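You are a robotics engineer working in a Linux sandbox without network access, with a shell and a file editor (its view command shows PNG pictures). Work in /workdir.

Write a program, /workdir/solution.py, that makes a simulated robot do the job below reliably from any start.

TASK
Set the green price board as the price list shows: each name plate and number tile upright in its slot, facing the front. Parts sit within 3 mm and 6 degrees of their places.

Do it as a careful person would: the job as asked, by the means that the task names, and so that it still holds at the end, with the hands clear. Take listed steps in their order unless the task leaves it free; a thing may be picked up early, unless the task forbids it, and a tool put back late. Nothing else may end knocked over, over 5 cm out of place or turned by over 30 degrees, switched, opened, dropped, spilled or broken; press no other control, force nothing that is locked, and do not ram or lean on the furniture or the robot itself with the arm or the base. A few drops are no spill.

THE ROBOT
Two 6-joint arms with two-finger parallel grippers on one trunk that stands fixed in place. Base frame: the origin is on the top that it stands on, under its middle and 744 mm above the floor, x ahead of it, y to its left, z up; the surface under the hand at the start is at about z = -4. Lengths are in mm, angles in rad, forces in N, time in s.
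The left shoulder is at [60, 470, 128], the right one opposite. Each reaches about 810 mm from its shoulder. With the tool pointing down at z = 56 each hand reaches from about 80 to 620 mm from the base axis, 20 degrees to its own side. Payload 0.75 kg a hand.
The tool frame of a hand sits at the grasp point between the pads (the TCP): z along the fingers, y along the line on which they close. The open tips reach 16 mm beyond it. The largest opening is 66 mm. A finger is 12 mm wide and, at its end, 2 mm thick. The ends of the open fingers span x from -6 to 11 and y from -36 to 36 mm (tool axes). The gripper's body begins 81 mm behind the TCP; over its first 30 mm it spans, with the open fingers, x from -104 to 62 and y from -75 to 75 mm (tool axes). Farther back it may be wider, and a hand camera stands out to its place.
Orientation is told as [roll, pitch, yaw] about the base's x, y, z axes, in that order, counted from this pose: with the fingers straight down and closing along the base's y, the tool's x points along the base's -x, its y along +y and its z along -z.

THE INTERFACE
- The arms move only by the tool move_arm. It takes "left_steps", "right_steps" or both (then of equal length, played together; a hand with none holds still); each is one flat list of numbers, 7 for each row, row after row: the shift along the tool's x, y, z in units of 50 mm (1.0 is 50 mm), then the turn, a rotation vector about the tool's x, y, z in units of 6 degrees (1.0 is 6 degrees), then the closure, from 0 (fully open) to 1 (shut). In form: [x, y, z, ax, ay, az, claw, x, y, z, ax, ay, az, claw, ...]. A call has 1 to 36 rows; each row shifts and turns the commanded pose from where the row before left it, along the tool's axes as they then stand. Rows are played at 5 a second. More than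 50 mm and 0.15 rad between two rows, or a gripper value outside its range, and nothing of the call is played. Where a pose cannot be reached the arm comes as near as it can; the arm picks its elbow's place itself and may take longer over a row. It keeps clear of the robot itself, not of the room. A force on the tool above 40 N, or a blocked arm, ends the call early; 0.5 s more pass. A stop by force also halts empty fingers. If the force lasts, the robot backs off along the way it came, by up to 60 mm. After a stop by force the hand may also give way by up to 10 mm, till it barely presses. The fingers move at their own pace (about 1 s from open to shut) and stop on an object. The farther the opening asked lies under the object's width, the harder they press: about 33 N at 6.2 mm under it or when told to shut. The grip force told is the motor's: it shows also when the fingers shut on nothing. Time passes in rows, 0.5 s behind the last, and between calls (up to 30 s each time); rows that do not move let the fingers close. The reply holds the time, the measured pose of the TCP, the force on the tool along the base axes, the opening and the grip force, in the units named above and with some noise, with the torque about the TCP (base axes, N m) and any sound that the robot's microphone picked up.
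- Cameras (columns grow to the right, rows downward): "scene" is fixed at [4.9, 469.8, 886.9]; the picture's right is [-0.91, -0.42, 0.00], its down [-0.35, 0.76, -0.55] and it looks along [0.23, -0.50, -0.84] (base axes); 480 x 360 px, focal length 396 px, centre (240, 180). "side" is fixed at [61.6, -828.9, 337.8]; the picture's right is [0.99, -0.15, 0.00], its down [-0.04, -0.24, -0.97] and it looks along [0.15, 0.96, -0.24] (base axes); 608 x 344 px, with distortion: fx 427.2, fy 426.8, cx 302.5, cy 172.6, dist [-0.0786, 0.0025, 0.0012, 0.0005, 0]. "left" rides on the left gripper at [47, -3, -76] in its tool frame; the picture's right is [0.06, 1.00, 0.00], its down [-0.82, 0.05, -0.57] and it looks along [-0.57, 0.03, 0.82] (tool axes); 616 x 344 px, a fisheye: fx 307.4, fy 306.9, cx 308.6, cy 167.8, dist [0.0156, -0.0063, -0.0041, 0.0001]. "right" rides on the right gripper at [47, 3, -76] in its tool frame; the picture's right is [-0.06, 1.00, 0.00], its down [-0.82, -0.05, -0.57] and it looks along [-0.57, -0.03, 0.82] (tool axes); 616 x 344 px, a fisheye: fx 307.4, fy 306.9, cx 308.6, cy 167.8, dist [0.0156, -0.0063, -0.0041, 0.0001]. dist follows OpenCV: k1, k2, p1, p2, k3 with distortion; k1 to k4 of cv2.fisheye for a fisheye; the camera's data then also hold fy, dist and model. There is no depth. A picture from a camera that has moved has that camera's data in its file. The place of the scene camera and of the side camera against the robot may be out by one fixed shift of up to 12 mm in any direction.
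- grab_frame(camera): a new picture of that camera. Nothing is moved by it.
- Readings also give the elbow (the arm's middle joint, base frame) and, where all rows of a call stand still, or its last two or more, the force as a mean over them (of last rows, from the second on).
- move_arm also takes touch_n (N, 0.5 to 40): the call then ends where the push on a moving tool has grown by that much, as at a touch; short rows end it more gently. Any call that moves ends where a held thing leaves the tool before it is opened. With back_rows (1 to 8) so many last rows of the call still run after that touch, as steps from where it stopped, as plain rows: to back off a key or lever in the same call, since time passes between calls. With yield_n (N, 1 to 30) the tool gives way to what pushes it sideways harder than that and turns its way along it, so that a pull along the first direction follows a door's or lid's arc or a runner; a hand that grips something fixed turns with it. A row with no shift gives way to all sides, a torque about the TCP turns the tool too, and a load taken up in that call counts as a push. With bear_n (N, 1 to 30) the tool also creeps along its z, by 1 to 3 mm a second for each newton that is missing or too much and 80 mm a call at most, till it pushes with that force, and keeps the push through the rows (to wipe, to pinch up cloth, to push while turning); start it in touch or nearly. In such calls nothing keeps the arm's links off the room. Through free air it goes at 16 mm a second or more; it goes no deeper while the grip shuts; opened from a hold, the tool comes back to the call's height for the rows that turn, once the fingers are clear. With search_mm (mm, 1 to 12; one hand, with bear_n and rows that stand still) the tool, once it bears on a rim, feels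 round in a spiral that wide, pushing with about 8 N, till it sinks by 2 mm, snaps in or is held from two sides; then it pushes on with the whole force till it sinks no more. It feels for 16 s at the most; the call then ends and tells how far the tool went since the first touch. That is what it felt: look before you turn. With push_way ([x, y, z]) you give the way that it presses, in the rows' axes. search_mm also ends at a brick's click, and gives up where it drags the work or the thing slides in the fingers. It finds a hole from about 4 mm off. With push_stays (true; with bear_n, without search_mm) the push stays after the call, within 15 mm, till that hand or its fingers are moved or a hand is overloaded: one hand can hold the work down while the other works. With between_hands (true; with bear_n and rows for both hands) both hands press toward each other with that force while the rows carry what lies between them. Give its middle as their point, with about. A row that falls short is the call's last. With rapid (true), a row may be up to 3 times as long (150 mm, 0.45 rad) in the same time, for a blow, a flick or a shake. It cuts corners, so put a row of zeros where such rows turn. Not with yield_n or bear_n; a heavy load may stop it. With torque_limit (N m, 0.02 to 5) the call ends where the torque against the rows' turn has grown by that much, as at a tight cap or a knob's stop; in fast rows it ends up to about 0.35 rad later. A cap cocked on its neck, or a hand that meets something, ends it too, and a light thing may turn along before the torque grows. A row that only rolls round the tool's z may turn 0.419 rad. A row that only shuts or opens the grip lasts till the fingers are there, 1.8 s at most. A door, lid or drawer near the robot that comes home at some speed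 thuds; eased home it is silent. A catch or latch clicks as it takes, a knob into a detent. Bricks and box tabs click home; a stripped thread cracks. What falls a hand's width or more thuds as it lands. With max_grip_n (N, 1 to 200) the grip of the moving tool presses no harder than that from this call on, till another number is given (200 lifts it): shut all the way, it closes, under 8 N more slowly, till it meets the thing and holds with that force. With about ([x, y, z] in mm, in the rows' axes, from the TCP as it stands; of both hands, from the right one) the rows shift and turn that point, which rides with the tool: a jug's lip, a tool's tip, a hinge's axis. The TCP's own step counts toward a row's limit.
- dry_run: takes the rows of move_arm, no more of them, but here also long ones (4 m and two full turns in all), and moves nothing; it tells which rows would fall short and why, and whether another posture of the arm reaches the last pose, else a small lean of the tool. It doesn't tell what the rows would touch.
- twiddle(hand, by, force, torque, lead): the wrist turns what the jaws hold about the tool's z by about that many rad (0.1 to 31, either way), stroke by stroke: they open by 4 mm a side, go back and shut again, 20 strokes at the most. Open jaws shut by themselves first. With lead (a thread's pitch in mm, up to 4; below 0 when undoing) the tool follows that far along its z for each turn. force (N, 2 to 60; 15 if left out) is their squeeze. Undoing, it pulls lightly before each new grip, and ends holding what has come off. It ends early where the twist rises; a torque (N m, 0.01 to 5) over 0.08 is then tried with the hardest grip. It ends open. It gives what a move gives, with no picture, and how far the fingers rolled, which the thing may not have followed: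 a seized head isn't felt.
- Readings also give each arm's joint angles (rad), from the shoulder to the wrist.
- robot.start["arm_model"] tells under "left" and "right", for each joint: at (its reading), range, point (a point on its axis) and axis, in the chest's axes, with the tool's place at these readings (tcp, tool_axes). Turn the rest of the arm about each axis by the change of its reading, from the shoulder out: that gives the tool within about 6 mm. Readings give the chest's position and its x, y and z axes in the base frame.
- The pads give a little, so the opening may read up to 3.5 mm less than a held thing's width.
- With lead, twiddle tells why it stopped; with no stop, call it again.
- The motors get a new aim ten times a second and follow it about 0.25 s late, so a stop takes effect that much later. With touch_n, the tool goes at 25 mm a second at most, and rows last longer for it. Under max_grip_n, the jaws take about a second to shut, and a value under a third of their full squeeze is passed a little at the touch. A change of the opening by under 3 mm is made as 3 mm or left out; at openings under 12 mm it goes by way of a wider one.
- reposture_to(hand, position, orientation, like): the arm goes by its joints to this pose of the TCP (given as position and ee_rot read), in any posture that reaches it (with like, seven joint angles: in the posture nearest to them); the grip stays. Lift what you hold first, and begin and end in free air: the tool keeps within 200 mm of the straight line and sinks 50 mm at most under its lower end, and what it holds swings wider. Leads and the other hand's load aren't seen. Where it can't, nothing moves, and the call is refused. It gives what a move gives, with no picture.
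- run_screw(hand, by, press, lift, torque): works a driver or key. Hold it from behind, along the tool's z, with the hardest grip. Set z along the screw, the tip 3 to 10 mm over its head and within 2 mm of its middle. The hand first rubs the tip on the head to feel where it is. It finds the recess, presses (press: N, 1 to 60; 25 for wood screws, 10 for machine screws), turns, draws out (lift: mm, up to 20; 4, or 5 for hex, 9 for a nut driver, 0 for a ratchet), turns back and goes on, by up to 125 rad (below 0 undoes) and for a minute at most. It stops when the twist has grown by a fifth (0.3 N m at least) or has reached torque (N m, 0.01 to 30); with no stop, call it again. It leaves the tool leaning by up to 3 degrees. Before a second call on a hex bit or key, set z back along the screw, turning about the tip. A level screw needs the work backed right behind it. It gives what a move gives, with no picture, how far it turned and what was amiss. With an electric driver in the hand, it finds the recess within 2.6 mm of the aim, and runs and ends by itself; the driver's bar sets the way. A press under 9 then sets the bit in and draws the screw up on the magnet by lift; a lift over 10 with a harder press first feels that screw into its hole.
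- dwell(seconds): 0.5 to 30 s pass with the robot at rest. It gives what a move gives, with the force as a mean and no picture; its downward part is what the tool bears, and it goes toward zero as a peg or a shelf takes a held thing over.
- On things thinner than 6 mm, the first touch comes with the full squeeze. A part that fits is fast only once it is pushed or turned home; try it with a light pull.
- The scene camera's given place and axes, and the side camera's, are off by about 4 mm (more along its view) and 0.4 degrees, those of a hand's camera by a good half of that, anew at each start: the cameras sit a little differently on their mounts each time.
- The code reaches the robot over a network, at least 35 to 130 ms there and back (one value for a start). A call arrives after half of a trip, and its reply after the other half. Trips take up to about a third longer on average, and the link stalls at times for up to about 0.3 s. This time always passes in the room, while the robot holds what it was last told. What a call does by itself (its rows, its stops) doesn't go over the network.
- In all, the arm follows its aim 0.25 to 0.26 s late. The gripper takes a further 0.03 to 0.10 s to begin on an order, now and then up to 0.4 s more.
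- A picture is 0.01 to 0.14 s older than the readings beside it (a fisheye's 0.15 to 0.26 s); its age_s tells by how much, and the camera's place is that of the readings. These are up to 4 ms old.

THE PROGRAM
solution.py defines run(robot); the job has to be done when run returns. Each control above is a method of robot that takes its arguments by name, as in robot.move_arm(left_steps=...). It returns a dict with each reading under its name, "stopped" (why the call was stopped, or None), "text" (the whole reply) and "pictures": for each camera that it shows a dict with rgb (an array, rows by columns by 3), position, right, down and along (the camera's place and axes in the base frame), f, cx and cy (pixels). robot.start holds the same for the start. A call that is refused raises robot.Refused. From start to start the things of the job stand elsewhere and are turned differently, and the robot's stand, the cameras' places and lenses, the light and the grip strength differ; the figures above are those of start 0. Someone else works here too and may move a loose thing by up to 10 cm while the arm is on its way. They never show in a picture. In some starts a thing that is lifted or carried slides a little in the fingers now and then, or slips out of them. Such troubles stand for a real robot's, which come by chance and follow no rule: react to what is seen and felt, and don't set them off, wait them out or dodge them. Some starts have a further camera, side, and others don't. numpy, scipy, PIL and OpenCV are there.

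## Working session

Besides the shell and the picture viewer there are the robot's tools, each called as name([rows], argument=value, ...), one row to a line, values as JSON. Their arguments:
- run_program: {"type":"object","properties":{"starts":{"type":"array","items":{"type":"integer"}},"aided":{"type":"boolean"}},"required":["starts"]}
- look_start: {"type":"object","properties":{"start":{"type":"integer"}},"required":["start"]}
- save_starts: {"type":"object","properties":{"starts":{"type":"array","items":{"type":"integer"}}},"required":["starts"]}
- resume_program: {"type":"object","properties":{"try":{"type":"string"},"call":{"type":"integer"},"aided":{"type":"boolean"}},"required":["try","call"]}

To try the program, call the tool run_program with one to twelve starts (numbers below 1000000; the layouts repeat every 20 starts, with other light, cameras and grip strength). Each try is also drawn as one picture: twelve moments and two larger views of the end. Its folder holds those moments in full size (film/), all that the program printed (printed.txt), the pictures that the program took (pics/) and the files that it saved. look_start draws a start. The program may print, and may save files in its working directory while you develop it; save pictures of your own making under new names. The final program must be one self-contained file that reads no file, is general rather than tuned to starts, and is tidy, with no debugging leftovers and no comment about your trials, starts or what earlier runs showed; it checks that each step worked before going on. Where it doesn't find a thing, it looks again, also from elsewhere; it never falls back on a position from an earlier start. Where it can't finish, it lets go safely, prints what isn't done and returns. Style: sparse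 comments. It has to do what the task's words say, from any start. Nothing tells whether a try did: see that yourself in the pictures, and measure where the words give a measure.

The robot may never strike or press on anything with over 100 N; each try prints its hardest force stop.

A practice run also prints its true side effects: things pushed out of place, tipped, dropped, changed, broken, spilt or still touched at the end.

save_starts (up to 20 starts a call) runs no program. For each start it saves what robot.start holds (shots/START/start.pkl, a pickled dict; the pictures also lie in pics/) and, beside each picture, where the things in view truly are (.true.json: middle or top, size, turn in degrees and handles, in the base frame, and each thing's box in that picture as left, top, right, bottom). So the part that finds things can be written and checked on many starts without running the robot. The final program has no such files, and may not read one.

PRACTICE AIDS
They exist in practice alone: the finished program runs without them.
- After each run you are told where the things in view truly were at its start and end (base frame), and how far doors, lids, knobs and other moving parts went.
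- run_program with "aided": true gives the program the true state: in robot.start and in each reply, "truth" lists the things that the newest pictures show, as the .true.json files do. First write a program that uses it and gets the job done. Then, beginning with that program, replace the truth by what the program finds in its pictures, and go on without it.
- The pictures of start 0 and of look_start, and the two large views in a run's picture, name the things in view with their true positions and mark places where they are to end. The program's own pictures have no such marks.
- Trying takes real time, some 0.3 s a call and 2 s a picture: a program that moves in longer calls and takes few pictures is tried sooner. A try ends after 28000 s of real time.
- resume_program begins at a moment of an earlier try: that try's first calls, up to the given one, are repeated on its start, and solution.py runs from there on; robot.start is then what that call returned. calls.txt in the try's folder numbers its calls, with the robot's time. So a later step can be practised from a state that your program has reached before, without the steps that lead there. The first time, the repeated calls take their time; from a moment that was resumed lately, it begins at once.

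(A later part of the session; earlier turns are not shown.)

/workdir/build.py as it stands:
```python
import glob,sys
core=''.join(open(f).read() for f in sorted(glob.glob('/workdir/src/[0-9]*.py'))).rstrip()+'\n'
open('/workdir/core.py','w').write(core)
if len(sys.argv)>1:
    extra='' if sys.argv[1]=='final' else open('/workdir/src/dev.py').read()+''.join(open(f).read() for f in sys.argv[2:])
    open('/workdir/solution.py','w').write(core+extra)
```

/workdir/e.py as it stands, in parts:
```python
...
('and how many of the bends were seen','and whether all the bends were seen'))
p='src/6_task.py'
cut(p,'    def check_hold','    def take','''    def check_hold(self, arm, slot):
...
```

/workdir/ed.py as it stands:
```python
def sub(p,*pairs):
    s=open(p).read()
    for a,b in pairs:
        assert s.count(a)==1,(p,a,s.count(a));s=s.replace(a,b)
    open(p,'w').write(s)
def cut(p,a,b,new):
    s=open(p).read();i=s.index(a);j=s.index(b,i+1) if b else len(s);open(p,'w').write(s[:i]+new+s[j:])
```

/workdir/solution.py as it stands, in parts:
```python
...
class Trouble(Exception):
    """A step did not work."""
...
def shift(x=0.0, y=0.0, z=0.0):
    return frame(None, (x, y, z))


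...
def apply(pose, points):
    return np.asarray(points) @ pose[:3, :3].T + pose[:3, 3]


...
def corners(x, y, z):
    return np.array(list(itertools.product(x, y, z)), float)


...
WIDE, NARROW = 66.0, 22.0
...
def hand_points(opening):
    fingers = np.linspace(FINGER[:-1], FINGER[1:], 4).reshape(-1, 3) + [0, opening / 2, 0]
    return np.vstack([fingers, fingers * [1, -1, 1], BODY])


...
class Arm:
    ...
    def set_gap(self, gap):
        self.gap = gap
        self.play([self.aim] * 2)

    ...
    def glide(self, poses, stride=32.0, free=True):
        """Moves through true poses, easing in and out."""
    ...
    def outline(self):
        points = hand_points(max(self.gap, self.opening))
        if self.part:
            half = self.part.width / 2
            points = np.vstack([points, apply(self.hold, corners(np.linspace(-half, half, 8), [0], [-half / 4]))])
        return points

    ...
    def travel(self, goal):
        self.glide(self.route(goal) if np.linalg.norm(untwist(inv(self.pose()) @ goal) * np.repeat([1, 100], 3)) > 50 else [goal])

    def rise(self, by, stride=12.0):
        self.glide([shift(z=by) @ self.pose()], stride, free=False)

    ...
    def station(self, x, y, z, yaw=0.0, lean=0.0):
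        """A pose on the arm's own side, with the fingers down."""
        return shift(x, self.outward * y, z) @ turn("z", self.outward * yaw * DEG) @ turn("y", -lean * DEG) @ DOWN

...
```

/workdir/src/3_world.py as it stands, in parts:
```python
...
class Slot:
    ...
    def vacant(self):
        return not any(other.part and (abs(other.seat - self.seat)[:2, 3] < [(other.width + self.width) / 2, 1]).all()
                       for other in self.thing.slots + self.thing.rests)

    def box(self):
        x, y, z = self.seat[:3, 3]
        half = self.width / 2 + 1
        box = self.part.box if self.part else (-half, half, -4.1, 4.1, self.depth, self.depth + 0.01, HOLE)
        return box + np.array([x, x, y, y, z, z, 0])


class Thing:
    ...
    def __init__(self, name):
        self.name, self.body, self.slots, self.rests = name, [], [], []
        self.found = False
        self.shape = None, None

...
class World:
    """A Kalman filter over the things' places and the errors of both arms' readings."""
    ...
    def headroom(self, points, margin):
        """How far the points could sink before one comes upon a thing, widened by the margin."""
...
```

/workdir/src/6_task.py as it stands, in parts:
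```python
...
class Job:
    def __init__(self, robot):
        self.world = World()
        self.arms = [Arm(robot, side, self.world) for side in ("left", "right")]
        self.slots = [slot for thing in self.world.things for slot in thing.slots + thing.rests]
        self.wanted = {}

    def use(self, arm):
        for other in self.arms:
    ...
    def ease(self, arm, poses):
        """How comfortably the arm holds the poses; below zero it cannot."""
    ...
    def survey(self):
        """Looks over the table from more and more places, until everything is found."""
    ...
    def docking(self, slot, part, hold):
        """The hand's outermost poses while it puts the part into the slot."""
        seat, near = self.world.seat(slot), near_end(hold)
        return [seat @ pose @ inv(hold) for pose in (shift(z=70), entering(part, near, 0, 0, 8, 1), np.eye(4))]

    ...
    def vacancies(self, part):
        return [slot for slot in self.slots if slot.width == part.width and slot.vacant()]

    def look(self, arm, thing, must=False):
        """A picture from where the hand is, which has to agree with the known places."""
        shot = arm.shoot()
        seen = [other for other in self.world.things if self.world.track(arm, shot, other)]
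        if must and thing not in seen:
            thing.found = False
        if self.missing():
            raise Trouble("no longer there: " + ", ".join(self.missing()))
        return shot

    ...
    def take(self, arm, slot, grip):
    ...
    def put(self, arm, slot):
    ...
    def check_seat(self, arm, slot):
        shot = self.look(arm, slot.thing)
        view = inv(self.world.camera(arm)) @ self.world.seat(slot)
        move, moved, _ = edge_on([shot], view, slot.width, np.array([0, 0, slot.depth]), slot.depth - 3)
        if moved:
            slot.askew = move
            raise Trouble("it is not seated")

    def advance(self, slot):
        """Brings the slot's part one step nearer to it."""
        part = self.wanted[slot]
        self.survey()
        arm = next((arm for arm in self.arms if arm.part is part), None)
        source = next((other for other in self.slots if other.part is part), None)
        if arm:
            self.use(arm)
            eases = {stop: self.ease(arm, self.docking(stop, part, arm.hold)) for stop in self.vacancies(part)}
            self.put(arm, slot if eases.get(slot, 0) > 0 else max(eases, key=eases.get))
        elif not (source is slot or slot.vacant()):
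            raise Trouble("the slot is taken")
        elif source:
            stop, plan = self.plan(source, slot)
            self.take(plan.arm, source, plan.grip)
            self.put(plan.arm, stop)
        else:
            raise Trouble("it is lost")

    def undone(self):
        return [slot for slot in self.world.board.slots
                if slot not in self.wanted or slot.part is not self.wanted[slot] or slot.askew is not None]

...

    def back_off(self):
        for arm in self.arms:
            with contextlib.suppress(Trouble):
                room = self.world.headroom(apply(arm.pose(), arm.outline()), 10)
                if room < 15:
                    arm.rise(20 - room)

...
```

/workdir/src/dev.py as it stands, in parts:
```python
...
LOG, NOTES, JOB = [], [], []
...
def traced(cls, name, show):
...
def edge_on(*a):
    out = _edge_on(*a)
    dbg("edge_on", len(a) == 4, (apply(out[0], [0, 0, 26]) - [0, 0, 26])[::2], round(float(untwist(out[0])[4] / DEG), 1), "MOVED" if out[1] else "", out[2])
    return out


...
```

```bash
cd /workdir && cat src/2_vision.py
```

```text
# ---------------------------------------------------------------- pictures

WOOD, GREEN, HOLE, GREY, WHITE = range(5)
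# Typical colour of an upright and of a level face of each material.
SHADES = np.array([(215, 170, 120), (215, 170, 120), (22, 42, 26), (60, 105, 75), (20, 30, 22), (20, 30, 22),
                   (65, 60, 58), (110, 108, 112), (120, 110, 98), (240, 232, 215)], float)
# Outline of a shut finger as its camera sees it: inner edge, tip, back, knuckle.
FINGER = np.array([(-34.0, 9.0, -74.4), (-24.66, 6.35, -49.05), (-1.4, -0.23, 14.15), (8.83, 0.01, 15.21),
                   (17.84, 24.61, -34.68), (26.5, 25.3, -46.2), (26.9, 26.5, -52.0), (24.4, 27.0, -57.4),
                   (18.6, 27.9, -59.9), (3.0, 28.0, -72.0)])
RANDOM = np.random.default_rng(0)


class Shot:
    """A picture of a hand's fisheye camera."""

    def __init__(self, picture):
        self.rgb = np.asarray(picture["rgb"], np.float32)
        self.linear = ((self.rgb + 8) / 255) ** 2.2
        self.focal = np.array([picture["f"], picture.get("fy", picture["f"])])
        self.centre = np.array([picture["cx"], picture["cy"]]) - 0.5
        self.bend = np.r_[np.array(picture["dist"], float)[::-1], 1.0]
        axes = np.column_stack([picture["right"], picture["down"], picture["along"]])
        self.told_pose = frame(Rotation.from_matrix(axes).as_matrix(), picture["position"])
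        v, u = np.indices(self.rgb.shape[:2])
        self.mask = (np.hypot(u - self.centre[0], v - self.centre[1]) < 1.07 * self.focal[0]).astype(np.uint8)
        self.hide([])

    def project(self, points):
        r = np.hypot(points[..., 0], points[..., 1]) + 1e-9
        angle = np.minimum(np.arctan2(r, points[..., 2]), 1.5)
        return points[..., :2] * (angle * np.polyval(self.bend, angle ** 2) / r)[..., None] * self.focal + self.centre

    def rays(self, uv):
        xy = (uv - self.centre) / self.focal
        angle = r = np.linalg.norm(xy, axis=-1, keepdims=True) + 1e-9
        for _ in range(4):
            angle = r / np.polyval(self.bend, angle ** 2)
        return np.concatenate([xy / r * np.sin(angle), np.cos(angle)], -1)

    @staticmethod
    def sample(image, uv):
        return cv2.remap(image, uv.astype(np.float32), None, cv2.INTER_LINEAR)

    def hide(self, polygons):
        """Masks the polygons; self.room is each pixel's distance from what is masked."""
        for polygon in polygons:
            cv2.fillPoly(self.mask, [np.round(polygon).astype(np.int32)], 0)
        self.room = cv2.distanceTransform(np.pad(self.mask, 1), cv2.DIST_L2, 3)[1:-1, 1:-1].copy()

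    def hull(self, view, box):
        """The polygon that a box (x0, x1, y0, y1, z0, z1) covers."""
        points = corners(*(np.linspace(box[k], box[k + 1], 5) for k in (0, 2, 4)))
        return cv2.convexHull(np.round(self.project(apply(view, points))).astype(np.int32))[:, 0]

    def hide_fingers(self, mount, opening):
        outline = np.linspace(FINGER[:-1], FINGER[1:], 6, axis=1).reshape(-1, 3) + [0, opening / 2, 0]
        sides = [self.project(apply(inv(mount), outline * [1, s, 1])) for s in (-1, 1)]
        self.hide([np.vstack([uv, uv[[-1, 0]] + [0, 999]]) for uv in sides])

    def normals(self, points, ways):
        """Pixels of edge points, the edges' normals there and their pixels per mm."""
        uv = self.project(points)
        along = (self.project(points + 0.1 * ways) - uv) * 10
        return uv, unit(along)[:, ::-1] * [1, -1], np.linalg.norm(along, axis=1)

    def jacobian(self, points, normal):
        uv = self.project(points)
        move = np.stack([((self.project(points + 0.01 * e) - uv) * normal).sum(1) * 100 for e in np.eye(3)], 1)
        return np.hstack([move, np.cross(points, move)])

    def slopes(self, uv, normal, contrast, reach):
        """Relative change of colour towards contrast, at each pixel along the normals."""
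        grid = uv[:, None] + np.arange(-reach - 3, reach + 4.0)[:, None] * normal[:, None]
        along = (normal[:, ::-1] * [1, -1])[:, None]
        line = sum(self.sample(self.linear, grid + k * along) for k in (-1.5, 0, 1.5))
        level = ndimage.gaussian_filter1d(line, 7.0, axis=1, mode="reflect") * 2.2 + 1e-3
        slope = ndimage.gaussian_filter1d(line, 1.0, axis=1, order=1, mode="nearest") / level
        return ((slope * contrast[:, None]).sum(2) * (self.sample(self.room, grid) > 3.5))[:, 3:-3]


def strongest(slopes, floor=0.04):
    """Offset of the best edge in each row, and whether there is one."""
    reach = slopes.shape[1] // 2
    offsets = np.arange(1 - reach, reach)
    a, b, c = slopes[:, :-2], slopes[:, 1:-1], slopes[:, 2:]
    peak = (b > a) & (b >= c) & (b > floor) & (a * c != 0)
    score = peak * np.minimum(b, 0.25) * np.exp(-2.0 * (offsets / reach) ** 2)
    at = np.arange(len(slopes)), score.argmax(1)
    a, b, c = a[at], b[at], c[at]
    return offsets[at[1]] + np.clip(0.5 * (a - c) / (a - 2 * b + c - 1e-9), -1, 1), score[at] > 0


def fit_mount(told, shots):
    """The camera's pose on its hand, from the fingers' outlines in (shot, opening) pairs."""
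    spans = [(1, 0.05, 0.95, 24), (2, 0.25, 0.75, 6), (3, 0.12, 0.82, 18)]
    points = np.vstack([FINGER[k] + np.linspace(a, b, n)[:, None] * (FINGER[k + 1] - FINGER[k]) for k, a, b, n in spans])
    ways = np.vstack([np.tile(unit(FINGER[k + 1] - FINGER[k]), (n, 1)) for k, _, _, n in spans])
    prior = 0.3 * np.linalg.inv(spread(np.eye(4), 1.8, 0.17))
    mount = told
    for reach in (28, 20, 14, 9, 6, 4):
        found = []
        for (shot, opening), side in itertools.product(shots, (-1, 1)):
            seen = apply(inv(mount), (points + [0, opening / 2, 0]) * [1, side, 1])
            uv, normal, _ = shot.normals(seen, side * ways * [1, side, 1] @ mount[:3, :3])
            slopes = shot.slopes(uv, normal, np.full((len(uv), 3), 0.58), reach)
            found.append((shot.jacobian(seen, normal), *strongest(slopes, 0.1)))
        jac, off, ok = map(np.concatenate, zip(*found))
        step = np.zeros(6)
        for k in range(8):
            weight = ok / (1 + ((off - jac @ step) / max(0.7, reach / (1 + k))) ** 2) ** 2
            step = np.linalg.solve(jac.T * weight @ jac + prior,
                                   jac.T @ (weight * off) - prior @ untwist(inv(mount) @ told))
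        mount = mount @ inv(twist(step))
    return mount, np.mean(ok & (abs(off - jac @ step) < 1))


class Solid:
    """A shape made of boxes (x0, x1, y0, y1, z0, z1, material), with points along its edges."""

    def __init__(self, boxes, pitch=3.0):
        boxes = np.array(boxes, float)
        self.low, self.high, self.material = boxes[:, 0:6:2], boxes[:, 1:6:2], boxes[:, 6].astype(int)
        self.pitch = pitch
        points, axes, owners = [], [], []
        for box, size in enumerate(self.high - self.low):
            for axis, corner in itertools.product(range(3), itertools.product((0.0, 1.0), repeat=2)):
                n = int(round(size[axis] / pitch))
                if n and (size[2] > 1.5 or corner[1]):
                    share = np.insert(np.tile(corner, (n, 1)), axis, (np.arange(n) + 0.5) / n, axis=1)
                    points.append(self.low[box] + share * size)
                    axes += [axis] * n
                    owners += [box] * n
        self.points, self.axis, self.owner = np.vstack(points), np.array(axes), np.array(owners)
        # A slot looks dark from part way down its bevel.
        self.marks = self.points - np.outer(self.material[self.owner] == HOLE, [0, 0, 0.5])

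    def cast(self, view, rays):
        """Distance to the first hit of each camera ray, and the shade there."""
        origin, scale = inv(view)[:3, 3], 1 / (rays @ view[:3, :3] + 1e-12)[:, None]
        a, b = (self.low - origin) * scale, (self.high - origin) * scale
        entries = np.minimum(a, b)
        near = entries.max(2)
        near[(near > np.maximum(a, b).min(2)) | (near < 0)] = np.inf
        at = np.arange(len(rays)), near.argmin(1)
        return near[at], np.where(np.isfinite(near[at]), 2 * self.material[at[1]] + (entries[at].argmax(1) == 2), 0)


class Edges:
    """The edge points of a solid that should show in a shot, among other (solid, relative pose) pairs."""

    def __init__(self, shot, solid, view, others=()):
        def cast(rays):
            hits = [solid.cast(view, rays)] + [other.cast(view @ pose, rays) for other, pose in others]
            far, shade = map(np.array, zip(*hits))
            return far.min(0), shade[far.argmin(0), np.arange(len(rays))]

        points = apply(view, solid.points)
        index = np.flatnonzero(shot.sample(shot.room, shot.project(points)[None])[0] > 6)
        index = index[cast(points[index])[0] > 0.997]
        uv, normal, scale = shot.normals(points[index], view[:3, :3].T[solid.axis[index]])
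        shade = [cast(shot.rays(uv + k * normal))[1] for k in (2.5, 0.15, -0.15, -2.5)]
        contrast = np.log((SHADES[shade[0]] + 25) / (SHADES[shade[3]] + 25))
        # Wood may lie in shadow, so against anything about as bright only its hue counts.
        light = contrast.mean(1, keepdims=True)
        by_hue = (np.minimum(shade[0], shade[3]) == 0)[:, None] & (abs(light) < 0.5)
        strength = np.linalg.norm(np.where(by_hue, contrast, light / 1.7), axis=1)
        keep = (strength > 0.45) & (shade[0] == shade[1]) & (shade[2] == shade[3])
        contrast = np.where(by_hue, 2 * unit(contrast - light), unit(contrast))
        self.index, self.normal, self.contrast = index[keep], normal[keep], contrast[keep]
        self.weight = np.minimum(1, scale[keep] * solid.pitch / 4)
        self.marks = solid.marks[self.index]
        bevel = (solid.material[solid.owner[self.index]] == HOLE) * shot.focal[0] / np.linalg.norm(points[self.index], axis=1)
        self.slack = np.hypot(1.5, 1.3 * bevel)
        self.uv = shot.project(apply(view, self.marks))


class Fit:
    """The pose of a solid in the camera's frame, fitted to a shot's edges from a guess and its covariance."""

    def __init__(self, shot, solid, guess, doubt, others=(), least=30):
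        self.shot, self.solid, self.others, self.least = shot, solid, others, least
        self.view, self.quality, self.support, self.info = guess, 0.0, 0.0, np.zeros((6, 6))
        if self.search(doubt) and self.search(doubt / 6):
            self.refine(guess, np.linalg.inv(doubt))

    def look(self):
        self.edges = Edges(self.shot, self.solid, self.view, self.others)
        return len(self.edges.index) >= self.least

    def search(self, doubt):
        if not self.look():
            return False
        e = self.edges
        some = RANDOM.permutation(len(e.index))[:400]
        root = np.linalg.cholesky(doubt)
        jac = self.shot.jacobian(apply(self.view, e.marks[some]), e.normal[some]) @ root
        scatter = np.percentile(np.linalg.norm(jac, axis=1), 70)
        reach = int(np.clip(3 * scatter, 8, 70))
        slopes = np.clip(self.shot.slopes(e.uv[some], e.normal[some], e.contrast[some], reach) / 0.2, -0.3, 1)
        weight = e.weight[some] / e.weight[some].sum()
        tries = np.vstack([np.zeros(6), RANDOM.normal(size=(1500, 6))])
        for blur in np.geomspace(max(scatter / 3, 1.5), 1, 5):
            soft = ndimage.maximum_filter1d(slopes, 2 * int(blur) - 1, axis=1)
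            soft = ndimage.gaussian_filter1d(soft, 0.7 * blur, axis=1)
            soft[:, [0, -1]] = 0
            at = np.clip(np.rint(tries @ jac.T).astype(int) + reach, 0, 2 * reach)
            best = tries[np.argsort(0.003 * (tries ** 2).sum(1) - soft[np.arange(len(jac)), at] @ weight)[:50]]
            stride = np.linalg.cholesky(np.linalg.inv(jac.T @ jac / len(jac) / (0.4 * blur) ** 2 + 4 * np.eye(6)))
            tries = np.vstack([best, np.repeat(best, 29, axis=0) + RANDOM.normal(size=(1450, 6)) @ stride.T])
        self.view = twist(root @ best[0]) @ self.view
        return True

    def refine(self, guess, prior):
        for reach in (6, 4, 4):
            if not self.look():
                return
            e = self.edges
            off, ok = strongest(self.shot.slopes(e.uv, e.normal, e.contrast, reach))
            target = e.uv + off[:, None] * e.normal
            for k in range(6):
                points = apply(self.view, e.marks)
                jac = self.shot.jacobian(points, e.normal)
                miss = ((target - self.shot.project(points)) * e.normal).sum(1)
                weight = e.weight * ok / (1 + (miss / max(0.9, reach / (2 + k))) ** 2) ** 2
                self.info = jac.T * weight @ jac
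                pull = jac.T @ (weight * miss) - prior @ untwist(self.view @ inv(guess))
                self.view = twist(np.linalg.solve(self.info + prior, pull)) @ self.view
        self.agree = ok & (abs(miss) < e.slack)
        self.support = e.weight @ self.agree
        # Long edges say nothing about a shift along them, so the cross edges are judged apart.
        long = self.solid.axis[e.index] == 0
        self.quality = min((e.weight @ (self.agree & group) + 6) / (e.weight @ group + 8) for group in (long, ~long))


def cross_lines(shots, uv):
    """Along a strip sampled every quarter pixel: how clearly a line crosses it in all the shots, and its redness."""
    strengths, hues = [], []
    for shot in shots:
        line = shot.sample(shot.linear, uv).mean(0) + 0.002
        level = ndimage.gaussian_filter1d(line, 14, 0) + 0.01
        slope, bend = (4 ** order * ndimage.gaussian_filter1d(line, 4, 0, order, truncate=6) / level for order in (1, 2))
        strengths.append(np.maximum(np.hypot(slope.mean(1), 2.5 * slope.std(1)), -2 * bend.mean(1)))
        hues.append(ndimage.gaussian_filter1d(np.log(line[:, 0] / line[:, 1]), 4))
    inside = ndimage.minimum_filter1d((uv[0, :, 1] > 0) & (uv[0, :, 1] < len(shots[0].rgb) - 1), 25)
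    return inside * (0.9 * np.min(strengths, 0) + 0.1 * np.max(strengths, 0)), np.min(hues, 0)


def edge_on(shots, view, width, pivot, sunk=0.0):
    """How a part that is seen edge on has moved from its view, within its own plane.

    Its outline has three bends: the near foot, which may be hidden once it is sunk in a slot, and both ends of
    the top. Returns the move, whether it is more than the error of the view, and whether the bends were seen.
    """
    eye, focal = inv(view)[:3, 3] * [1, 0, 1], shots[0].focal[0]
    near = np.sign(eye[0])
    bends = np.array([(1, 0, sunk), (1, 0, TALL), (-1, 0, TALL)]) * [near * width / 2, 1, 1]

    def slid(x, z, angle):
        return shift(x, 0, z) @ shift(*pivot) @ turn("y", angle * DEG) @ shift(*-pivot)

    def bearings(points):
        return np.arctan2(near * (eye - points)[:, 0], (eye - points)[:, 2]) * focal

    expected, outline = bearings(bends), np.linspace(bends[:-1], bends[1:], 20, axis=1).reshape(-1, 3)
    sweep = np.arange(expected.min() - 120, expected.max() + 120, 0.25)
    far = np.interp(sweep, np.minimum.accumulate(bearings(outline)[::-1])[::-1], np.linalg.norm(outline - eye, axis=1))
    spine = eye - far[:, None] * np.c_[near * np.sin(sweep / focal), 0 * sweep, np.cos(sweep / focal)]
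    strip = shots[0].project(apply(view, spine + corners([0], np.linspace(-1.5, 1.5, 11), [0])[:, None]))
    strength, hue = cross_lines(shots, strip)
    green = np.cumsum(hue < np.percentile(hue[(sweep > expected[1]) & (sweep < expected[2])], 70) - 0.4)
    peaks = (strength > 0.045) & (strength == ndimage.maximum_filter1d(strength, 29))
    places, worth = sweep[peaks], 7 * np.tanh((strength[peaks] - 0.035) / 0.1)

    best = None
    options = [[-1, *[k for k in np.argsort(abs(places - at))[:6] if abs(places[k] - at) < 100]] for at in expected]
    for moved, *choice in itertools.product((False, True), *options):
        seen = np.array(choice) >= 0
        chosen = np.array(choice)[seen]
        if (np.diff(chosen) > 0).all() and not (moved and sunk and seen[0]):
            move, sigma = np.zeros(3), (3.0, 6.0, 9.0) if moved else (0.9, 0.9, 0.8)
            for _ in range(1 + 2 * moved):
                at, *nudged = (bearings(apply(slid(*(move + step) * sigma), bends)) for step in 0.01 * np.eye(4, 3, -1))
                jac = 100 * (nudged - at).T
                step = np.linalg.solve(jac[seen].T @ jac[seen] + 0.4 * np.eye(3),
                                       jac[seen].T @ (places[chosen] - at[seen]) - 0.4 * move)
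                move, at = move + step, at + jac @ step
            span = at[int(sunk > 0):2].min() + 2, at[2] - 2
            within = (places > span[0]) & (places < span[1]) & (abs(places - at[1]) > 4)
            cost = (move @ move + ((places[chosen] - at[seen]) ** 2).sum() / 0.4) / 2 + 4.5 * moved
            cost += worth[within].sum() - worth[chosen].sum() + 0.2 * np.ptp(np.interp(span, sweep, green))
            if best is None or cost < best[0]:
                near_seen = seen[:2].any() if at[0] > at[1] - 8 else seen[int(sunk > 0):2].all()
                best = cost, slid(*move * sigma), moved, near_seen and seen[2]
    return best[1:]


def tints(shot):
    """Log red to green, log green to blue and log brightness, with the wooden top as the standard."""
    logs = np.log(cv2.GaussianBlur(shot.rgb, (0, 0), 1.2) + 4)
    warm, yellow, light = logs[..., 0] - logs[..., 1], logs[..., 1] - logs[..., 2], logs[..., 1]
    wood = (shot.room > 0) & (warm > 0.1) & (warm < 0.45) & (yellow > 0.22) & (light > 4.4)
    top = [np.median(v[wood]) for v in (warm, yellow, light)] if wood.sum() > 2000 else (0.23, 0.34, 5.1)
    return warm - top[0] + 0.23, yellow - top[1] + 0.34, light - top[2]


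def stands(places, level):
    """Rotations (to multiply row vectors with) and origins of places (x, y, yaw) on the table."""
    turns = Rotation.from_euler("z", places[:, 2:]).as_matrix().transpose(0, 2, 1)
    return turns, np.c_[places[:, :2], np.full(len(places), level)][:, None]


def climb(score, tries, count, strides):
    """The best places (x, y, yaw), well apart, by a random search about the tries."""
    for stride in (*strides, 0.0):
        best = []
        for place in tries[np.argsort(-score(tries))]:
            if all(np.hypot(*(place - other)[:2]) > 45 or np.cos(place[2] - other[2]) < 0.85 for other in best):
                best.append(place)
                if len(best) == count:
                    break
        tries = np.repeat(best, 100, axis=0)
        tries = np.vstack([best, tries + RANDOM.normal(size=tries.shape) * [16, 16, 0.16] * stride])
    return best


def ground(shot, camera, uv, height):
    """Where the pixels' rays come down to the height, and whether that is over the table."""
    rays = shot.rays(uv) @ camera[:3, :3].T
    spots = camera[:2, 3] + rays[:, :2] * ((height - camera[2, 3]) / np.minimum(rays[:, 2], -1e-3))[:, None]
    return spots, (spots[:, 0] > 0) & (spots[:, 0] < 850) & (abs(spots[:, 1]) < 580)


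def rough_places(shot, free, camera, solid, level):
    """Places on the table at which the solid covers free pixels of its own colour."""
    warm, yellow, light = tints(shot)
    material = solid.material[0]
    if material == GREEN:
        odds = np.where(warm < -0.12, 1.0, np.where(light < -1.1, 0.0, -1.0))
    else:
        odds = np.where((warm > -0.12) & (warm + yellow < 0.36) & (light > -1.35), light < -0.12, -1.0)
    odds = (odds * free).astype(np.float32)
    uv = np.argwhere(cv2.blur(odds, (9, 9)) > 0.5)[:, ::-1]
    spots, on_table = ground(shot, camera, uv, level + solid.high[:, 2].max() / 2)
    spots = spots[on_table]
    if len(spots) < 300:
        return []
    size = solid.high - solid.low
    faces = [(box, axis, end) for box in range(len(size)) for axis in range(3) for end in (0, 1)]
    areas = np.array([np.prod(size[box]) / size[box, axis] * (axis < 2 or end) * (solid.material[box] == material)
                      for box, axis, end in faces])
    box, axis, end = np.array(faces)[RANDOM.choice(len(faces), 300, p=areas / areas.sum())].T
    share = RANDOM.random((len(box), 3))
    share[np.arange(len(box)), axis] = end
    points, normals = solid.low[box] + share * size[box], np.eye(3)[axis] * (2 * end - 1)[:, None]
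    probe = (points + 0.5 * normals)[:, None]
    outer = ~((probe > solid.low) & (probe < solid.high)).all(2).any(1)

    def cover(tries):
        turns, origins = stands(tries, level)
        sight = points[outer] @ turns + origins - camera[:3, 3]
        area = np.maximum(0, -(sight * (normals[outer] @ turns)).sum(2)) / np.linalg.norm(sight, axis=2) ** 3
        return (area * shot.sample(odds, shot.project(sight @ camera[:3, :3]))).sum(1)

    tries = np.c_[spots[RANDOM.integers(len(spots), size=2500)] + RANDOM.normal(0, 30, (2500, 2)),
                  RANDOM.uniform(-np.pi, np.pi, 2500)]
    return climb(cover, tries, 8, (1.0, 0.6, 0.3))


# The price list: its sheet on the easel, its lines from the bottom up, and the middles of "$" and the digits.
SHEET = shift(y=-100) @ turn("x", -30 * DEG)
LINES, FIGURES = (52.7, 132.5, 212.3), (65, 96, 144, 175)


def find_sheet(shot, free, camera, level):
    """The place of the price list, known by its red prices under a green heading."""
    warm = tints(shot)[0]
    tint = (np.clip((warm - 0.3) / 0.5, 0, 1) - np.clip(-(warm + 0.03) / 0.25, 0, 1)) * free
    tint = cv2.GaussianBlur(tint.astype(np.float32), (0, 0), 2)
    figures = corners(FIGURES, [0], LINES)
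    points = np.vstack([corners(np.arange(30, 208, 7), [0], np.arange(18, 250, 8)),
                        corners(np.arange(-200, 201, 25), [0], np.arange(250, 325, 7))])
    points += RANDOM.uniform(-3, 3, points.shape) * [1, 0, 1]
    inside = (abs(points[:, None] - figures) < [13.5, 1, 19.5]).all(2)
    pattern = 0.6 * inside.any(1) - 0.6 * (abs(points[:, 2] - 285) < 22)

    def seen(tries):
        turns, origins = stands(tries, level)
        return shot.sample(tint, shot.project(apply(inv(camera), apply(SHEET, points) @ turns + origins)))

    uv = np.argwhere(tint > 0.3)[:, ::-1]
    if len(uv) < 200:
        return None
    guess = apply(SHEET, figures)[RANDOM.integers(len(figures), size=3000)]
    spots, on_table = ground(shot, camera, uv[RANDOM.integers(len(uv), size=3000)], level + guess[:, 2])
    if on_table.sum() < 100:
        return None
    yaws = np.arctan2(*(spots - camera[:2, 3]).T[::-1]) - np.pi / 2 + RANDOM.uniform(-1, 1, 3000)
    tries = np.c_[spots - Rotation.from_euler("z", yaws[:, None]).apply(guess)[:, :2], yaws][on_table]
    place = climb(lambda t: -((seen(t) - pattern) ** 2).sum(1), tries, 4, (0.8, 0.5, 0.3, 0.2, 0.1, 0.05))[0]
    found = seen(place[None])[0]
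    if (found @ inside > 0.2 * inside.sum(0)).sum() >= 10 and abs(found[pattern == 0]).mean() < 0.1:
        return place
    return None
```

```bash
cd /workdir && cat src/5_reading.py src/dev.py src/x1.py rp.py ed.py mont.py lay.py
```

```text
# ---------------------------------------------------------------- reading

class Face:
    """A printed area (x0, x1, z0, z1) at a pose on a thing, with the clearest picture of it so far."""

    def __init__(self, thing, pose, box, margin, needed):
        self.thing, self.pose, self.box, self.margin, self.needed = thing, pose, box, margin, needed
        self.probes = apply(pose, corners(np.linspace(*box[:2], 6), [-1], np.linspace(*box[2:], 3)))
        self.letters, self.middle, self.clarity = None, None, 0.0

    def capture(self, shot, view):
        """Keeps the lettering, cut out and brought to a standard size, and its middle on the face."""
        x0, x1, z0, z1 = self.box + self.margin * np.array([-1, 1, -1, 1])
        x, z = np.meshgrid(np.arange(x0, x1, 0.5), np.arange(z1, z0, -0.5))
        self.image = shot.sample(shot.rgb, shot.project(apply(view @ self.pose, np.dstack([x, 0 * x, z]))))
        grey = np.log(self.image[..., 1] + 4)
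        ink = cv2.GaussianBlur(1 - np.exp(grey - ndimage.grey_closing(cv2.GaussianBlur(grey, (0, 0), 2), 41)), (0, 0), 1)
        core = (slice(2 * self.margin, -2 * self.margin),) * 2
        strokes, count = ndimage.label(ink > max(0.5 * np.percentile(ink[core], 97), 0.15))
        whole = np.bincount(strokes.ravel())
        kept = (np.bincount(strokes[core].ravel(), minlength=count + 1) > 0.6 * whole) & (whole > 60)
        rows, columns = np.nonzero(kept[strokes] & (strokes > 0))
        if len(rows):
            crop = ink[rows.min():rows.max() + 1, columns.min():columns.max() + 1]
            size = (120, 24) if x1 - x0 > 60 else (24, 32)
            self.letters = cv2.GaussianBlur(cv2.resize(crop, size, interpolation=cv2.INTER_AREA), (0, 0), 1.2)
            self.middle = np.array([x[0, [columns.min(), columns.max()]].mean(), z[[rows.min(), rows.max()], 0].mean()])
        return len(rows) > 0

    def likeness(self, other):
        if self.letters is None or other.letters is None or self.letters.shape != other.letters.shape:
            return 0.0
        return np.corrcoef(self.letters.ravel(), other.letters.ravel())[0, 1]


def slot_face(slot):
    box = (-13, 13, 17, 48) if slot.width == TILE else (-30, 61, 17, 48)
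    return Face(slot.thing, slot.seat @ shift(y=-THICK / 2), box, 4, 0.6)


def list_faces(sheet):
    """The list's names and digits, in the order of the board's slots."""
    boxes = [(-133, 22, -22, 9)] + [(x - 14, x + 14, -20, 20) for x in FIGURES[1:]]
    return [Face(sheet, SHEET @ shift(z=line), box, 10, 0.45) for line in LINES for box in boxes]


class Reader:
    """Works out how well faces of one thing show from a place, and where they would show best."""

    def __init__(self, world, faces):
        self.world, self.faces, self.thing = world, faces, faces[0].thing
        self.probes = np.array([face.probes for face in faces])

    def done(self):
        return all(face.clarity >= 1 for face in self.faces)

    def clarity(self, eye):
        """Each face's resolution from the eye (in the thing's frame) against what it needs; 0 if hidden."""
        sight = self.probes - eye
        hidden = np.zeros(len(self.faces), bool)
        for solid, pose in self.world.around(self.world.pose(self.thing)):
            hidden |= (solid.cast(shift(*-eye) @ pose, sight.reshape(-1, 3))[0] < 1).reshape(len(hidden), -1).any(1)
        scale = 307 * (sight.mean(1) @ self.faces[0].pose[:3, 1]) / (sight.mean(1) ** 2).sum(1)
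        return np.maximum(scale, 0) * ~hidden / [face.needed for face in self.faces]

    def framed(self, shot, view, border):
        return shot.sample(shot.room, shot.project(apply(view, self.probes))).min(1) > border

    def offer(self, shot, view):
        for face, clarity in zip(self.faces, self.clarity(inv(view)[:3, 3]) * self.framed(shot, view, 4)):
            if clarity > face.clarity and face.capture(shot, view):
                face.clarity = clarity

    def vantages(self, arms):
        """Pairs of arm and hand pose, the most telling first."""
        wanted = np.array([face.clarity < 1 for face in self.faces])
        stand, middle, found = self.world.pose(self.thing), self.probes[wanted].mean((0, 1)), []
        hands = [turn("z", yaw * DEG) @ turn("y", -lean * DEG) @ DOWN
                 for yaw in range(-180, 180, 20) for lean in (-24, -12, 0, 12, 24)]
        for side, up, far in itertools.product((0, -20, 20, -40, 40), (25, 38, 50, 60), (170, 230, 310, 400)):
            eye = middle + apply(turn("z", side * DEG) @ turn("x", -up * DEG), (0, -far, 0))
            clarity = self.clarity(eye)
            worth = wanted * (clarity > 1.08) * (2 + np.minimum(clarity, 1.7))
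            for hand in hands if worth.any() else ():
                camera = frame((hand @ arms[0].mount)[:3, :3], apply(stand, eye))
                gain = worth @ self.framed(arms[0].blank, inv(camera) @ stand, 13)
                for arm in arms if gain else ():
                    pose = camera @ inv(arm.mount)
                    found.append((gain * (1 - 0.01 * abs(arm.chain.inverse(pose) - arm.q).sum()), arm, pose))
        return [entry[1:] for entry in sorted(found, key=lambda entry: -entry[0])]




# ================================================================ DEV HARNESS
import pickle, time, traceback
np.set_printoptions(suppress=True, precision=1, linewidth=170)
LOG, NOTES, JOB = [], [], []


def dbg(*a):
    NOTES.append(f"[{len(LOG) - 1}] " + " ".join(str(x) for x in a))


class Spy:
    def __init__(self, robot):
        self.r, self.start, self.Refused = robot, robot.start, robot.Refused
        LOG.append(("start", {}, robot.start, None))

    def __getattr__(self, name):
        def call(**k):
            reply = getattr(self.r, name)(**k)
            slim = dict(reply)
            slim["pictures"] = {c: {a: b for a, b in p.items() if a != "rgb"} for c, p in reply.get("pictures", {}).items()}
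            state = None
            if JOB:
                w = JOB[0].world
                state = dict(x=w.state.copy(), P=w.doubt.copy() if name == "grab_frame" else None,
                             cells={getattr(t, "name", t): c for t, c in w.cells.items()},
                             filled={t.name: [s.part.width if s.part else 0 for s in t.slots + t.rests] for t in w.things},
                             arms={a.side: dict(aim=a.aim, q=a.q, mount=a.mount, hold=a.hold, bias=a.bias.copy(), opening=a.opening,
                                                part=a.part.width if a.part else 0) for a in JOB[0].arms})
            LOG.append((name, k, slim, state))
            odd = [f"{a}: {b}" for a, b in reply.items() if not (a.startswith(("left_", "right_", "chest")) or "joints allow" in a
                   or a in ("text", "time_s", "truth", "pictures", "taken") or b is None)]
            if odd:
                dbg(name, str(odd)[:400])
            return reply
        return call


def traced(cls, name, show):
    plain = getattr(cls, name)

    def wrapped(self, *a, **k):
        out = plain(self, *a, **k)
        text = show(self, out, *a, **k)
        if text:
            dbg(name, text)
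        return out
    setattr(cls, name, wrapped)


def show_fit(w, f, arm, shot, t, *a, **k):
    if not f and t.found:
        return None
    return f"{arm.side} {t.name} " + (f"q{f.quality:.2f} s{f.support:.0f} {w.state[w.cells[t]] * [1, 1, 1 / DEG]} z{w.level:.1f}" if f else "-")


traced(World, "track", show_fit)
traced(World, "discover", show_fit)
traced(World, "discover_sheet", lambda w, ok, *a: ok and f"{w.state[w.cells[w.sheet]] * [1, 1, 1 / DEG]}")
traced(Arm, "calibrate", lambda a, q: f"{a.side} {q} {a.mount[:3, 3]}")
traced(Arm, "settle", lambda a, _, goal, point=(0, 0, 0), *r, **k: f"{a.miss(goal, point)}")
traced(Arm, "glide", lambda a, _, poses, *r, **k: f"{a.side} to {poses[-1][:3, 3]} miss {a.miss(poses[-1])} F{np.array(LOG[-1][2][a.side + '_contact_force'])} o{a.opening}")


traced(Job, "plan", lambda j, o, s, t: f"PLAN {j.slots.index(s)}>{j.slots.index(t)} via {j.slots.index(o[0])} {o[1].arm.side} {o[1].merit:.2f}")
traced(Job, "choose", lambda j, o: str([[s.part for s in j.slots].index(p) for p in j.wanted.values()]))
traced(Job, "trouble", lambda j, o, s, t: f"TROUBLE {t}")
_edge_on = edge_on


def edge_on(*a):
    out = _edge_on(*a)
    dbg("edge_on", len(a) == 4, (apply(out[0], [0, 0, 26]) - [0, 0, 26])[::2], round(float(untwist(out[0])[4] / DEG), 1), "MOVED" if out[1] else "", out[2])
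    return out


def run(robot):
    t0 = time.process_time()
    try:
        JOB.append(Job(Spy(robot)))
        dev_main(JOB[0])
    except Exception:
        print(traceback.format_exc()[-420:])
    finally:
        pickle.dump(LOG, open("log.pkl", "wb"))
        open("notes.txt", "w").write("\n".join(NOTES) + "\n")
        print("calls", len(LOG), "cpu", round(time.process_time() - t0))


def dev_main(job):
    job.work()
    job.use(None)
    print("undone", [job.slots.index(s) for s in job.undone()])
"""Replay helpers: L=load('005_start0'); w,a,sh=scene(L,i)"""
import pickle,glob,sys,cv2,numpy as np
from core import *
import core
from mont import mont
np.set_printoptions(suppress=True,precision=2,linewidth=170)
class R: pass
def load(name):
    d=glob.glob(f'/workdir/runs/{name}')[0]
    L=pickle.load(open(d+'/log.pkl','rb'))
    fs=[f for f in sorted(glob.glob(d+'/pics/*.png'),key=lambda f:int(f.split('/')[-1].split('_')[0])) if '/000_' not in f]
    for e,f in zip([e for e in L if e[0]=='grab_frame'],fs): e[2]['file']=f
    return L
def pics(L): return [i for i,e in enumerate(L) if e[0]=='grab_frame']
def picture(e):
    p=dict(e[2]['pictures'][e[1]['camera']]);p['rgb']=cv2.imread(e[2]['file'])[...,::-1];return p
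def state(L,i):
    st=L[i][3];w=World();w.state=st['x'].copy();w.doubt=None if st['P'] is None else st['P'].copy()
    for t in w.things+[w.sheet]:
        if t.name in st['cells']: w.cells[t]=st['cells'][t.name];t.found=True
        for s,f in zip(t.slots+t.rests,st['filled'].get(t.name,[])): s.part=Part(f) if f else None
    r=R();r.start=L[0][2];arms={}
    for h,d in st['arms'].items():
        a=Arm(r,h,w);a.__dict__.update(d);a.part=Part(d['part']) if d['part'] else None;arms[h]=a
    return w,arms
def scene(L,i):
    w,arms=state(L,i);a=arms[L[i][1]['camera']]
    sh=Shot(picture(L[i]));sh.hide_fingers(a.mount,a.opening)
    prev=[j for j in pics(L) if j<i and L[j][1]['camera']==a.side]
    w.drift(a,abs(a.q-L[prev[-1]][3]['arms'][a.side]['q']).sum() if prev else 9)
    return w,a,sh
def draw(sh,fits,sc=2,gain=1):
    im=cv2.resize((255*(sh.rgb[...,::-1]/255)**(1/gain)).astype(np.uint8),None,fx=sc,fy=sc,interpolation=cv2.INTER_CUBIC)
    for f in fits:
        if f is None or not hasattr(f,'agree') or len(f.agree)!=len(f.edges.marks): continue
        for p,ok in zip(sh.project(apply(f.view,f.edges.marks)),f.agree):
            cv2.circle(im,tuple(np.round(((p+.5)*sc-.5)*8).astype(int)),8,(0,255,0) if ok else (0,0,255),-1,cv2.LINE_AA,3)
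    return im
def truth(L,i):
    tr={}
    for e in L[:i+1]:
        for t in e[2].get('truth') or []: tr[t['name']]=t
    return tr
def rawfit(w,a,sh,t):
    view,jac=w.expect(a,t);return Fit(sh,t.solid(),view,2*jac@w.doubt@jac.T,w.around(w.pose(t),t))
def tpose(t): return shift(*t['centre'])@turn('z',t['yaw']*DEG)@shift(z=-t['size'][2]/2)
def nearest(L,i,c):
    tr=[t for t in L[i][2]['truth'] if t['name'].endswith((' tile','name plate'))]
    return min(tr,key=lambda t:np.linalg.norm(np.array(t['centre'])-c)) if tr else None
def sub(p,*pairs):
    s=open(p).read()
    for a,b in pairs:
        assert s.count(a)==1,(p,a,s.count(a));s=s.replace(a,b)
    open(p,'w').write(s)
def cut(p,a,b,new):
    s=open(p).read();i=s.index(a);j=s.index(b,i+1) if b else len(s);open(p,'w').write(s[:i]+new+s[j:])
import cv2,numpy as np,sys
def mont(ims,nc,out,sc=1):
    ims=[cv2.imread(i) if isinstance(i,str) else i for i in ims]
    ims=[cv2.cvtColor(i,cv2.COLOR_GRAY2BGR) if i.ndim==2 else i for i in ims]
    if sc!=1: ims=[cv2.resize(i,None,fx=sc,fy=sc,interpolation=cv2.INTER_CUBIC if sc>1 else cv2.INTER_AREA) for i in ims]
    h=max(i.shape[0] for i in ims);w=max(i.shape[1] for i in ims)
    nr=(len(ims)+nc-1)//nc
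    M=np.zeros((nr*h,nc*w,3),np.uint8)
    for k,i in enumerate(ims):
        M[k//nc*h:k//nc*h+i.shape[0],k%nc*w:k%nc*w+i.shape[1]]=i
    cv2.imwrite(out,M)
if __name__=='__main__':
    mont(sys.argv[4:],int(sys.argv[2]),sys.argv[1],float(sys.argv[3]))
from rp import *
import json
NAMES='zero zero one two three four five five six seven eight nine'.split()
PAIRS=[(1,s,t) for s,t in ((0,1),(9,2),(6,3),(2,5),(5,6),(10,7),(1,9),(7,10),(11,11))]+[(2,s,t) for s,t in ((3,0),(0,4),(1,8))]
def layout(k):
    r=R();r.start=pickle.load(open(f'shots/{k}/start.pkl','rb'));job=Job(r);w=job.world;tr={}
    for f in glob.glob(f'shots/{k}/pics/*.true.json'):
        for t in json.load(open(f))['things']: tr[t['name']]=t
    def put(t,P): w.put(t,(P[0,3],P[1,3],np.arctan2(P[1,0],P[0,0])))
    put(w.board,tpose(tr['price board']));put(w.sheet,tpose(tr['price list']) if 'price list' in tr else shift(tr['price board']['centre'][0]+240)@turn('z',-1.57))
    w.state[60]=tr['price board']['foot_top_z'][0]
    for i,n in enumerate(NAMES):
        if n not in('zero','five') and f'number {n} tile' in tr: put(w.tiles,tpose(tr[f'number {n} tile'])@inv(w.tiles.slots[i].seat))
    for i,n in enumerate('avocado lime lemon kiwi'.split()):
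        if f'{n} name plate' in tr: put(w.plates,tpose(tr[f'{n} name plate'])@inv(w.plates.slots[i].seat))
    return job
if __name__=='__main__':
  for k in range(20):
    job=layout(k);w=job.world;o=[]
    for h,s,t in PAIRS:
        P=job.plans(w.things[h].slots[s].part,w.things[h].slots[s],w.board.slots[t])
        if P:
            _,a,g,poses=P[0];n=near_end(inv(g));o.append(f"{a.side[0]}{n:+.0f}/{-n*np.arcsin(g[0,2])/DEG:.0f}/{job.ease(a,poses):.2f}".replace('0.','.'))
        else: o.append('NONE')
    print(k,' '.join(o))
```

```bash
cd /workdir && cp -r src src_bak1 && cat > /tmp/e1.py <<'EOF'
from ed import *
p='src/6_task.py'
sub(p,('''        self.world = World()
        self.arms = [''','''        self.world, self.faults = World(), (Trouble, robot.Refused)
        self.arms = ['''),
('''        self.wanted = {}

    def use(''','''        self.wanted, self.trouble = {}, None

    def use('''),
('''        if must and thing not in seen:
            thing.found = False
''','''        if thing in seen:
            thing.doubted = False
        elif must and not thing.doubted:
            thing.found, thing.doubted = False, True
'''),
('''        move, moved, _ = edge_on([shot], view, slot.width, np.array([0, 0, slot.depth]), slot.depth - 3)
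        if moved:
            slot.askew = move
''','''        move, moved, sure = edge_on([shot], view, slot.width, np.array([0, 0, slot.depth]), slot.depth - 3)
        if moved or not sure:
            slot.askew = move if sure else np.eye(4)
'''))
cut(p,'    def advance(self, slot):','    def undone(self):','''    def stow(self, arm, best=None):
        """Puts the held part into the best slot if the arm can, else into the handiest empty one."""
        self.survey()
        self.use(arm)
        eases = {slot: self.ease(arm, self.docking(slot, arm.part, arm.hold)) for slot in self.vacancies(arm.part)}
        if max(eases.values(), default=0) <= 0:
            raise Trouble("no slot is in reach")
        self.put(arm, best if eases.get(best, 0) > 0 else max(eases, key=eases.get))

    def set_down(self, arm):
        """Leaves the held part on a clear spot of the table."""
        self.use(arm)
        shape = apply(arm.hold, corners(*arm.part.box[:6].reshape(3, 2)))
        for x, y in itertools.product((300, 220, 380), (300, 380, 220, 140, 460)):
            pose = arm.station(x, y, 0)
            pose = shift(z=self.world.level + 1 - apply(pose, shape)[:, 2].min()) @ pose
            if self.ease(arm, [pose]) > 0 and self.world.headroom(apply(pose, np.vstack([shape, hand_points(WIDE)])), 30) > 0:
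                arm.travel(shift(z=40) @ pose)
                arm.glide([pose], 8, free=False)
                arm.part = None
                arm.set_gap(WIDE)
                return arm.rise(80)
        raise Trouble("the table has no room")

    def let_go(self):
        for arm, step in itertools.product(self.arms, (self.stow, self.stow, self.set_down)):
            if arm.part:
                self.attempt(step, arm)

    def advance(self, slot):
        """Brings the slot's part one step nearer to it."""
        part = self.wanted[slot]
        self.survey()
        arm = next((arm for arm in self.arms if arm.part), None)
        source = next((other for other in self.slots if other.part is part), None)
        if arm:
            self.stow(arm, slot if arm.part is part else None)
        elif not (source is slot or slot.vacant()):
            raise Trouble("the slot is taken")
        elif source:
            stop, plan = self.plan(source, slot)
            self.take(plan.arm, source, plan.grip)
            self.put(plan.arm, stop)
        else:
            raise Trouble("it is lost")

''')
cut(p,'    def back_off(self):',None,'''    def attempt(self, step, *args):
        """Whether the step worked; if not, the hands draw back."""
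        try:
            step(*args)
            return True
        except self.faults as trouble:
            self.trouble = trouble
        for arm in self.arms:
            with contextlib.suppress(*self.faults):
                room = self.world.headroom(apply(arm.pose(), arm.outline()), 10)
                if room < 15:
                    arm.rise(20 - room)
        return False

    def work(self):
        if not all(any(self.attempt(step) for _ in range(3)) for step in (self.prepare, self.choose)):
            return
        for slot in 2 * sorted(self.wanted, key=self.turn_of):
            for _ in range(6):
                if slot in self.undone():
                    self.attempt(self.advance, slot)
            self.let_go()

    def finish(self):
        self.let_go()
        for arm in self.arms:
            self.attempt(arm.park)
        for slot in self.undone():
            step, column = divmod(self.slots.index(slot), 4)
            print(f"Not done: {('bottom', 'middle', 'top')[step]} line, " + (f"digit {column}" if column else "name"))
        print(f"Last trouble: {self.trouble}" if self.undone() else "The price board is set.")


def run(robot):
    job = Job(robot)
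    try:
        job.work()
    finally:
        job.finish()
''')
sub('src/3_world.py',('        self.found = False\n        self.shape','        self.found = self.doubted = False\n        self.shape'))
sub('src/dev.py',('''traced(Job, "trouble", lambda j, o, s, t: f"TROUBLE {t}")''','''def show_attempt(j, ok, step, *a):
    if not ok:
        text = f"TROUBLE {step.__name__} {[j.slots.index(s) for s in a if s in j.slots]} {j.trouble}"
        if "lost" not in text:
            print(len(LOG), text[8:120])
        return text


traced(Job, "attempt", show_attempt)'''))
open('src/x1.py','w').write('''

def dev_main(job):
    try:
        job.work()
    finally:
        job.finish()
''')
EOF
python3 /tmp/e1.py 2>&1 || PYTHONPATH=/workdir python3 /tmp/e1.py; python3 build.py final && python3 -c "import solution" && wc -l solution.py
```

```text
1407 solution.py
```

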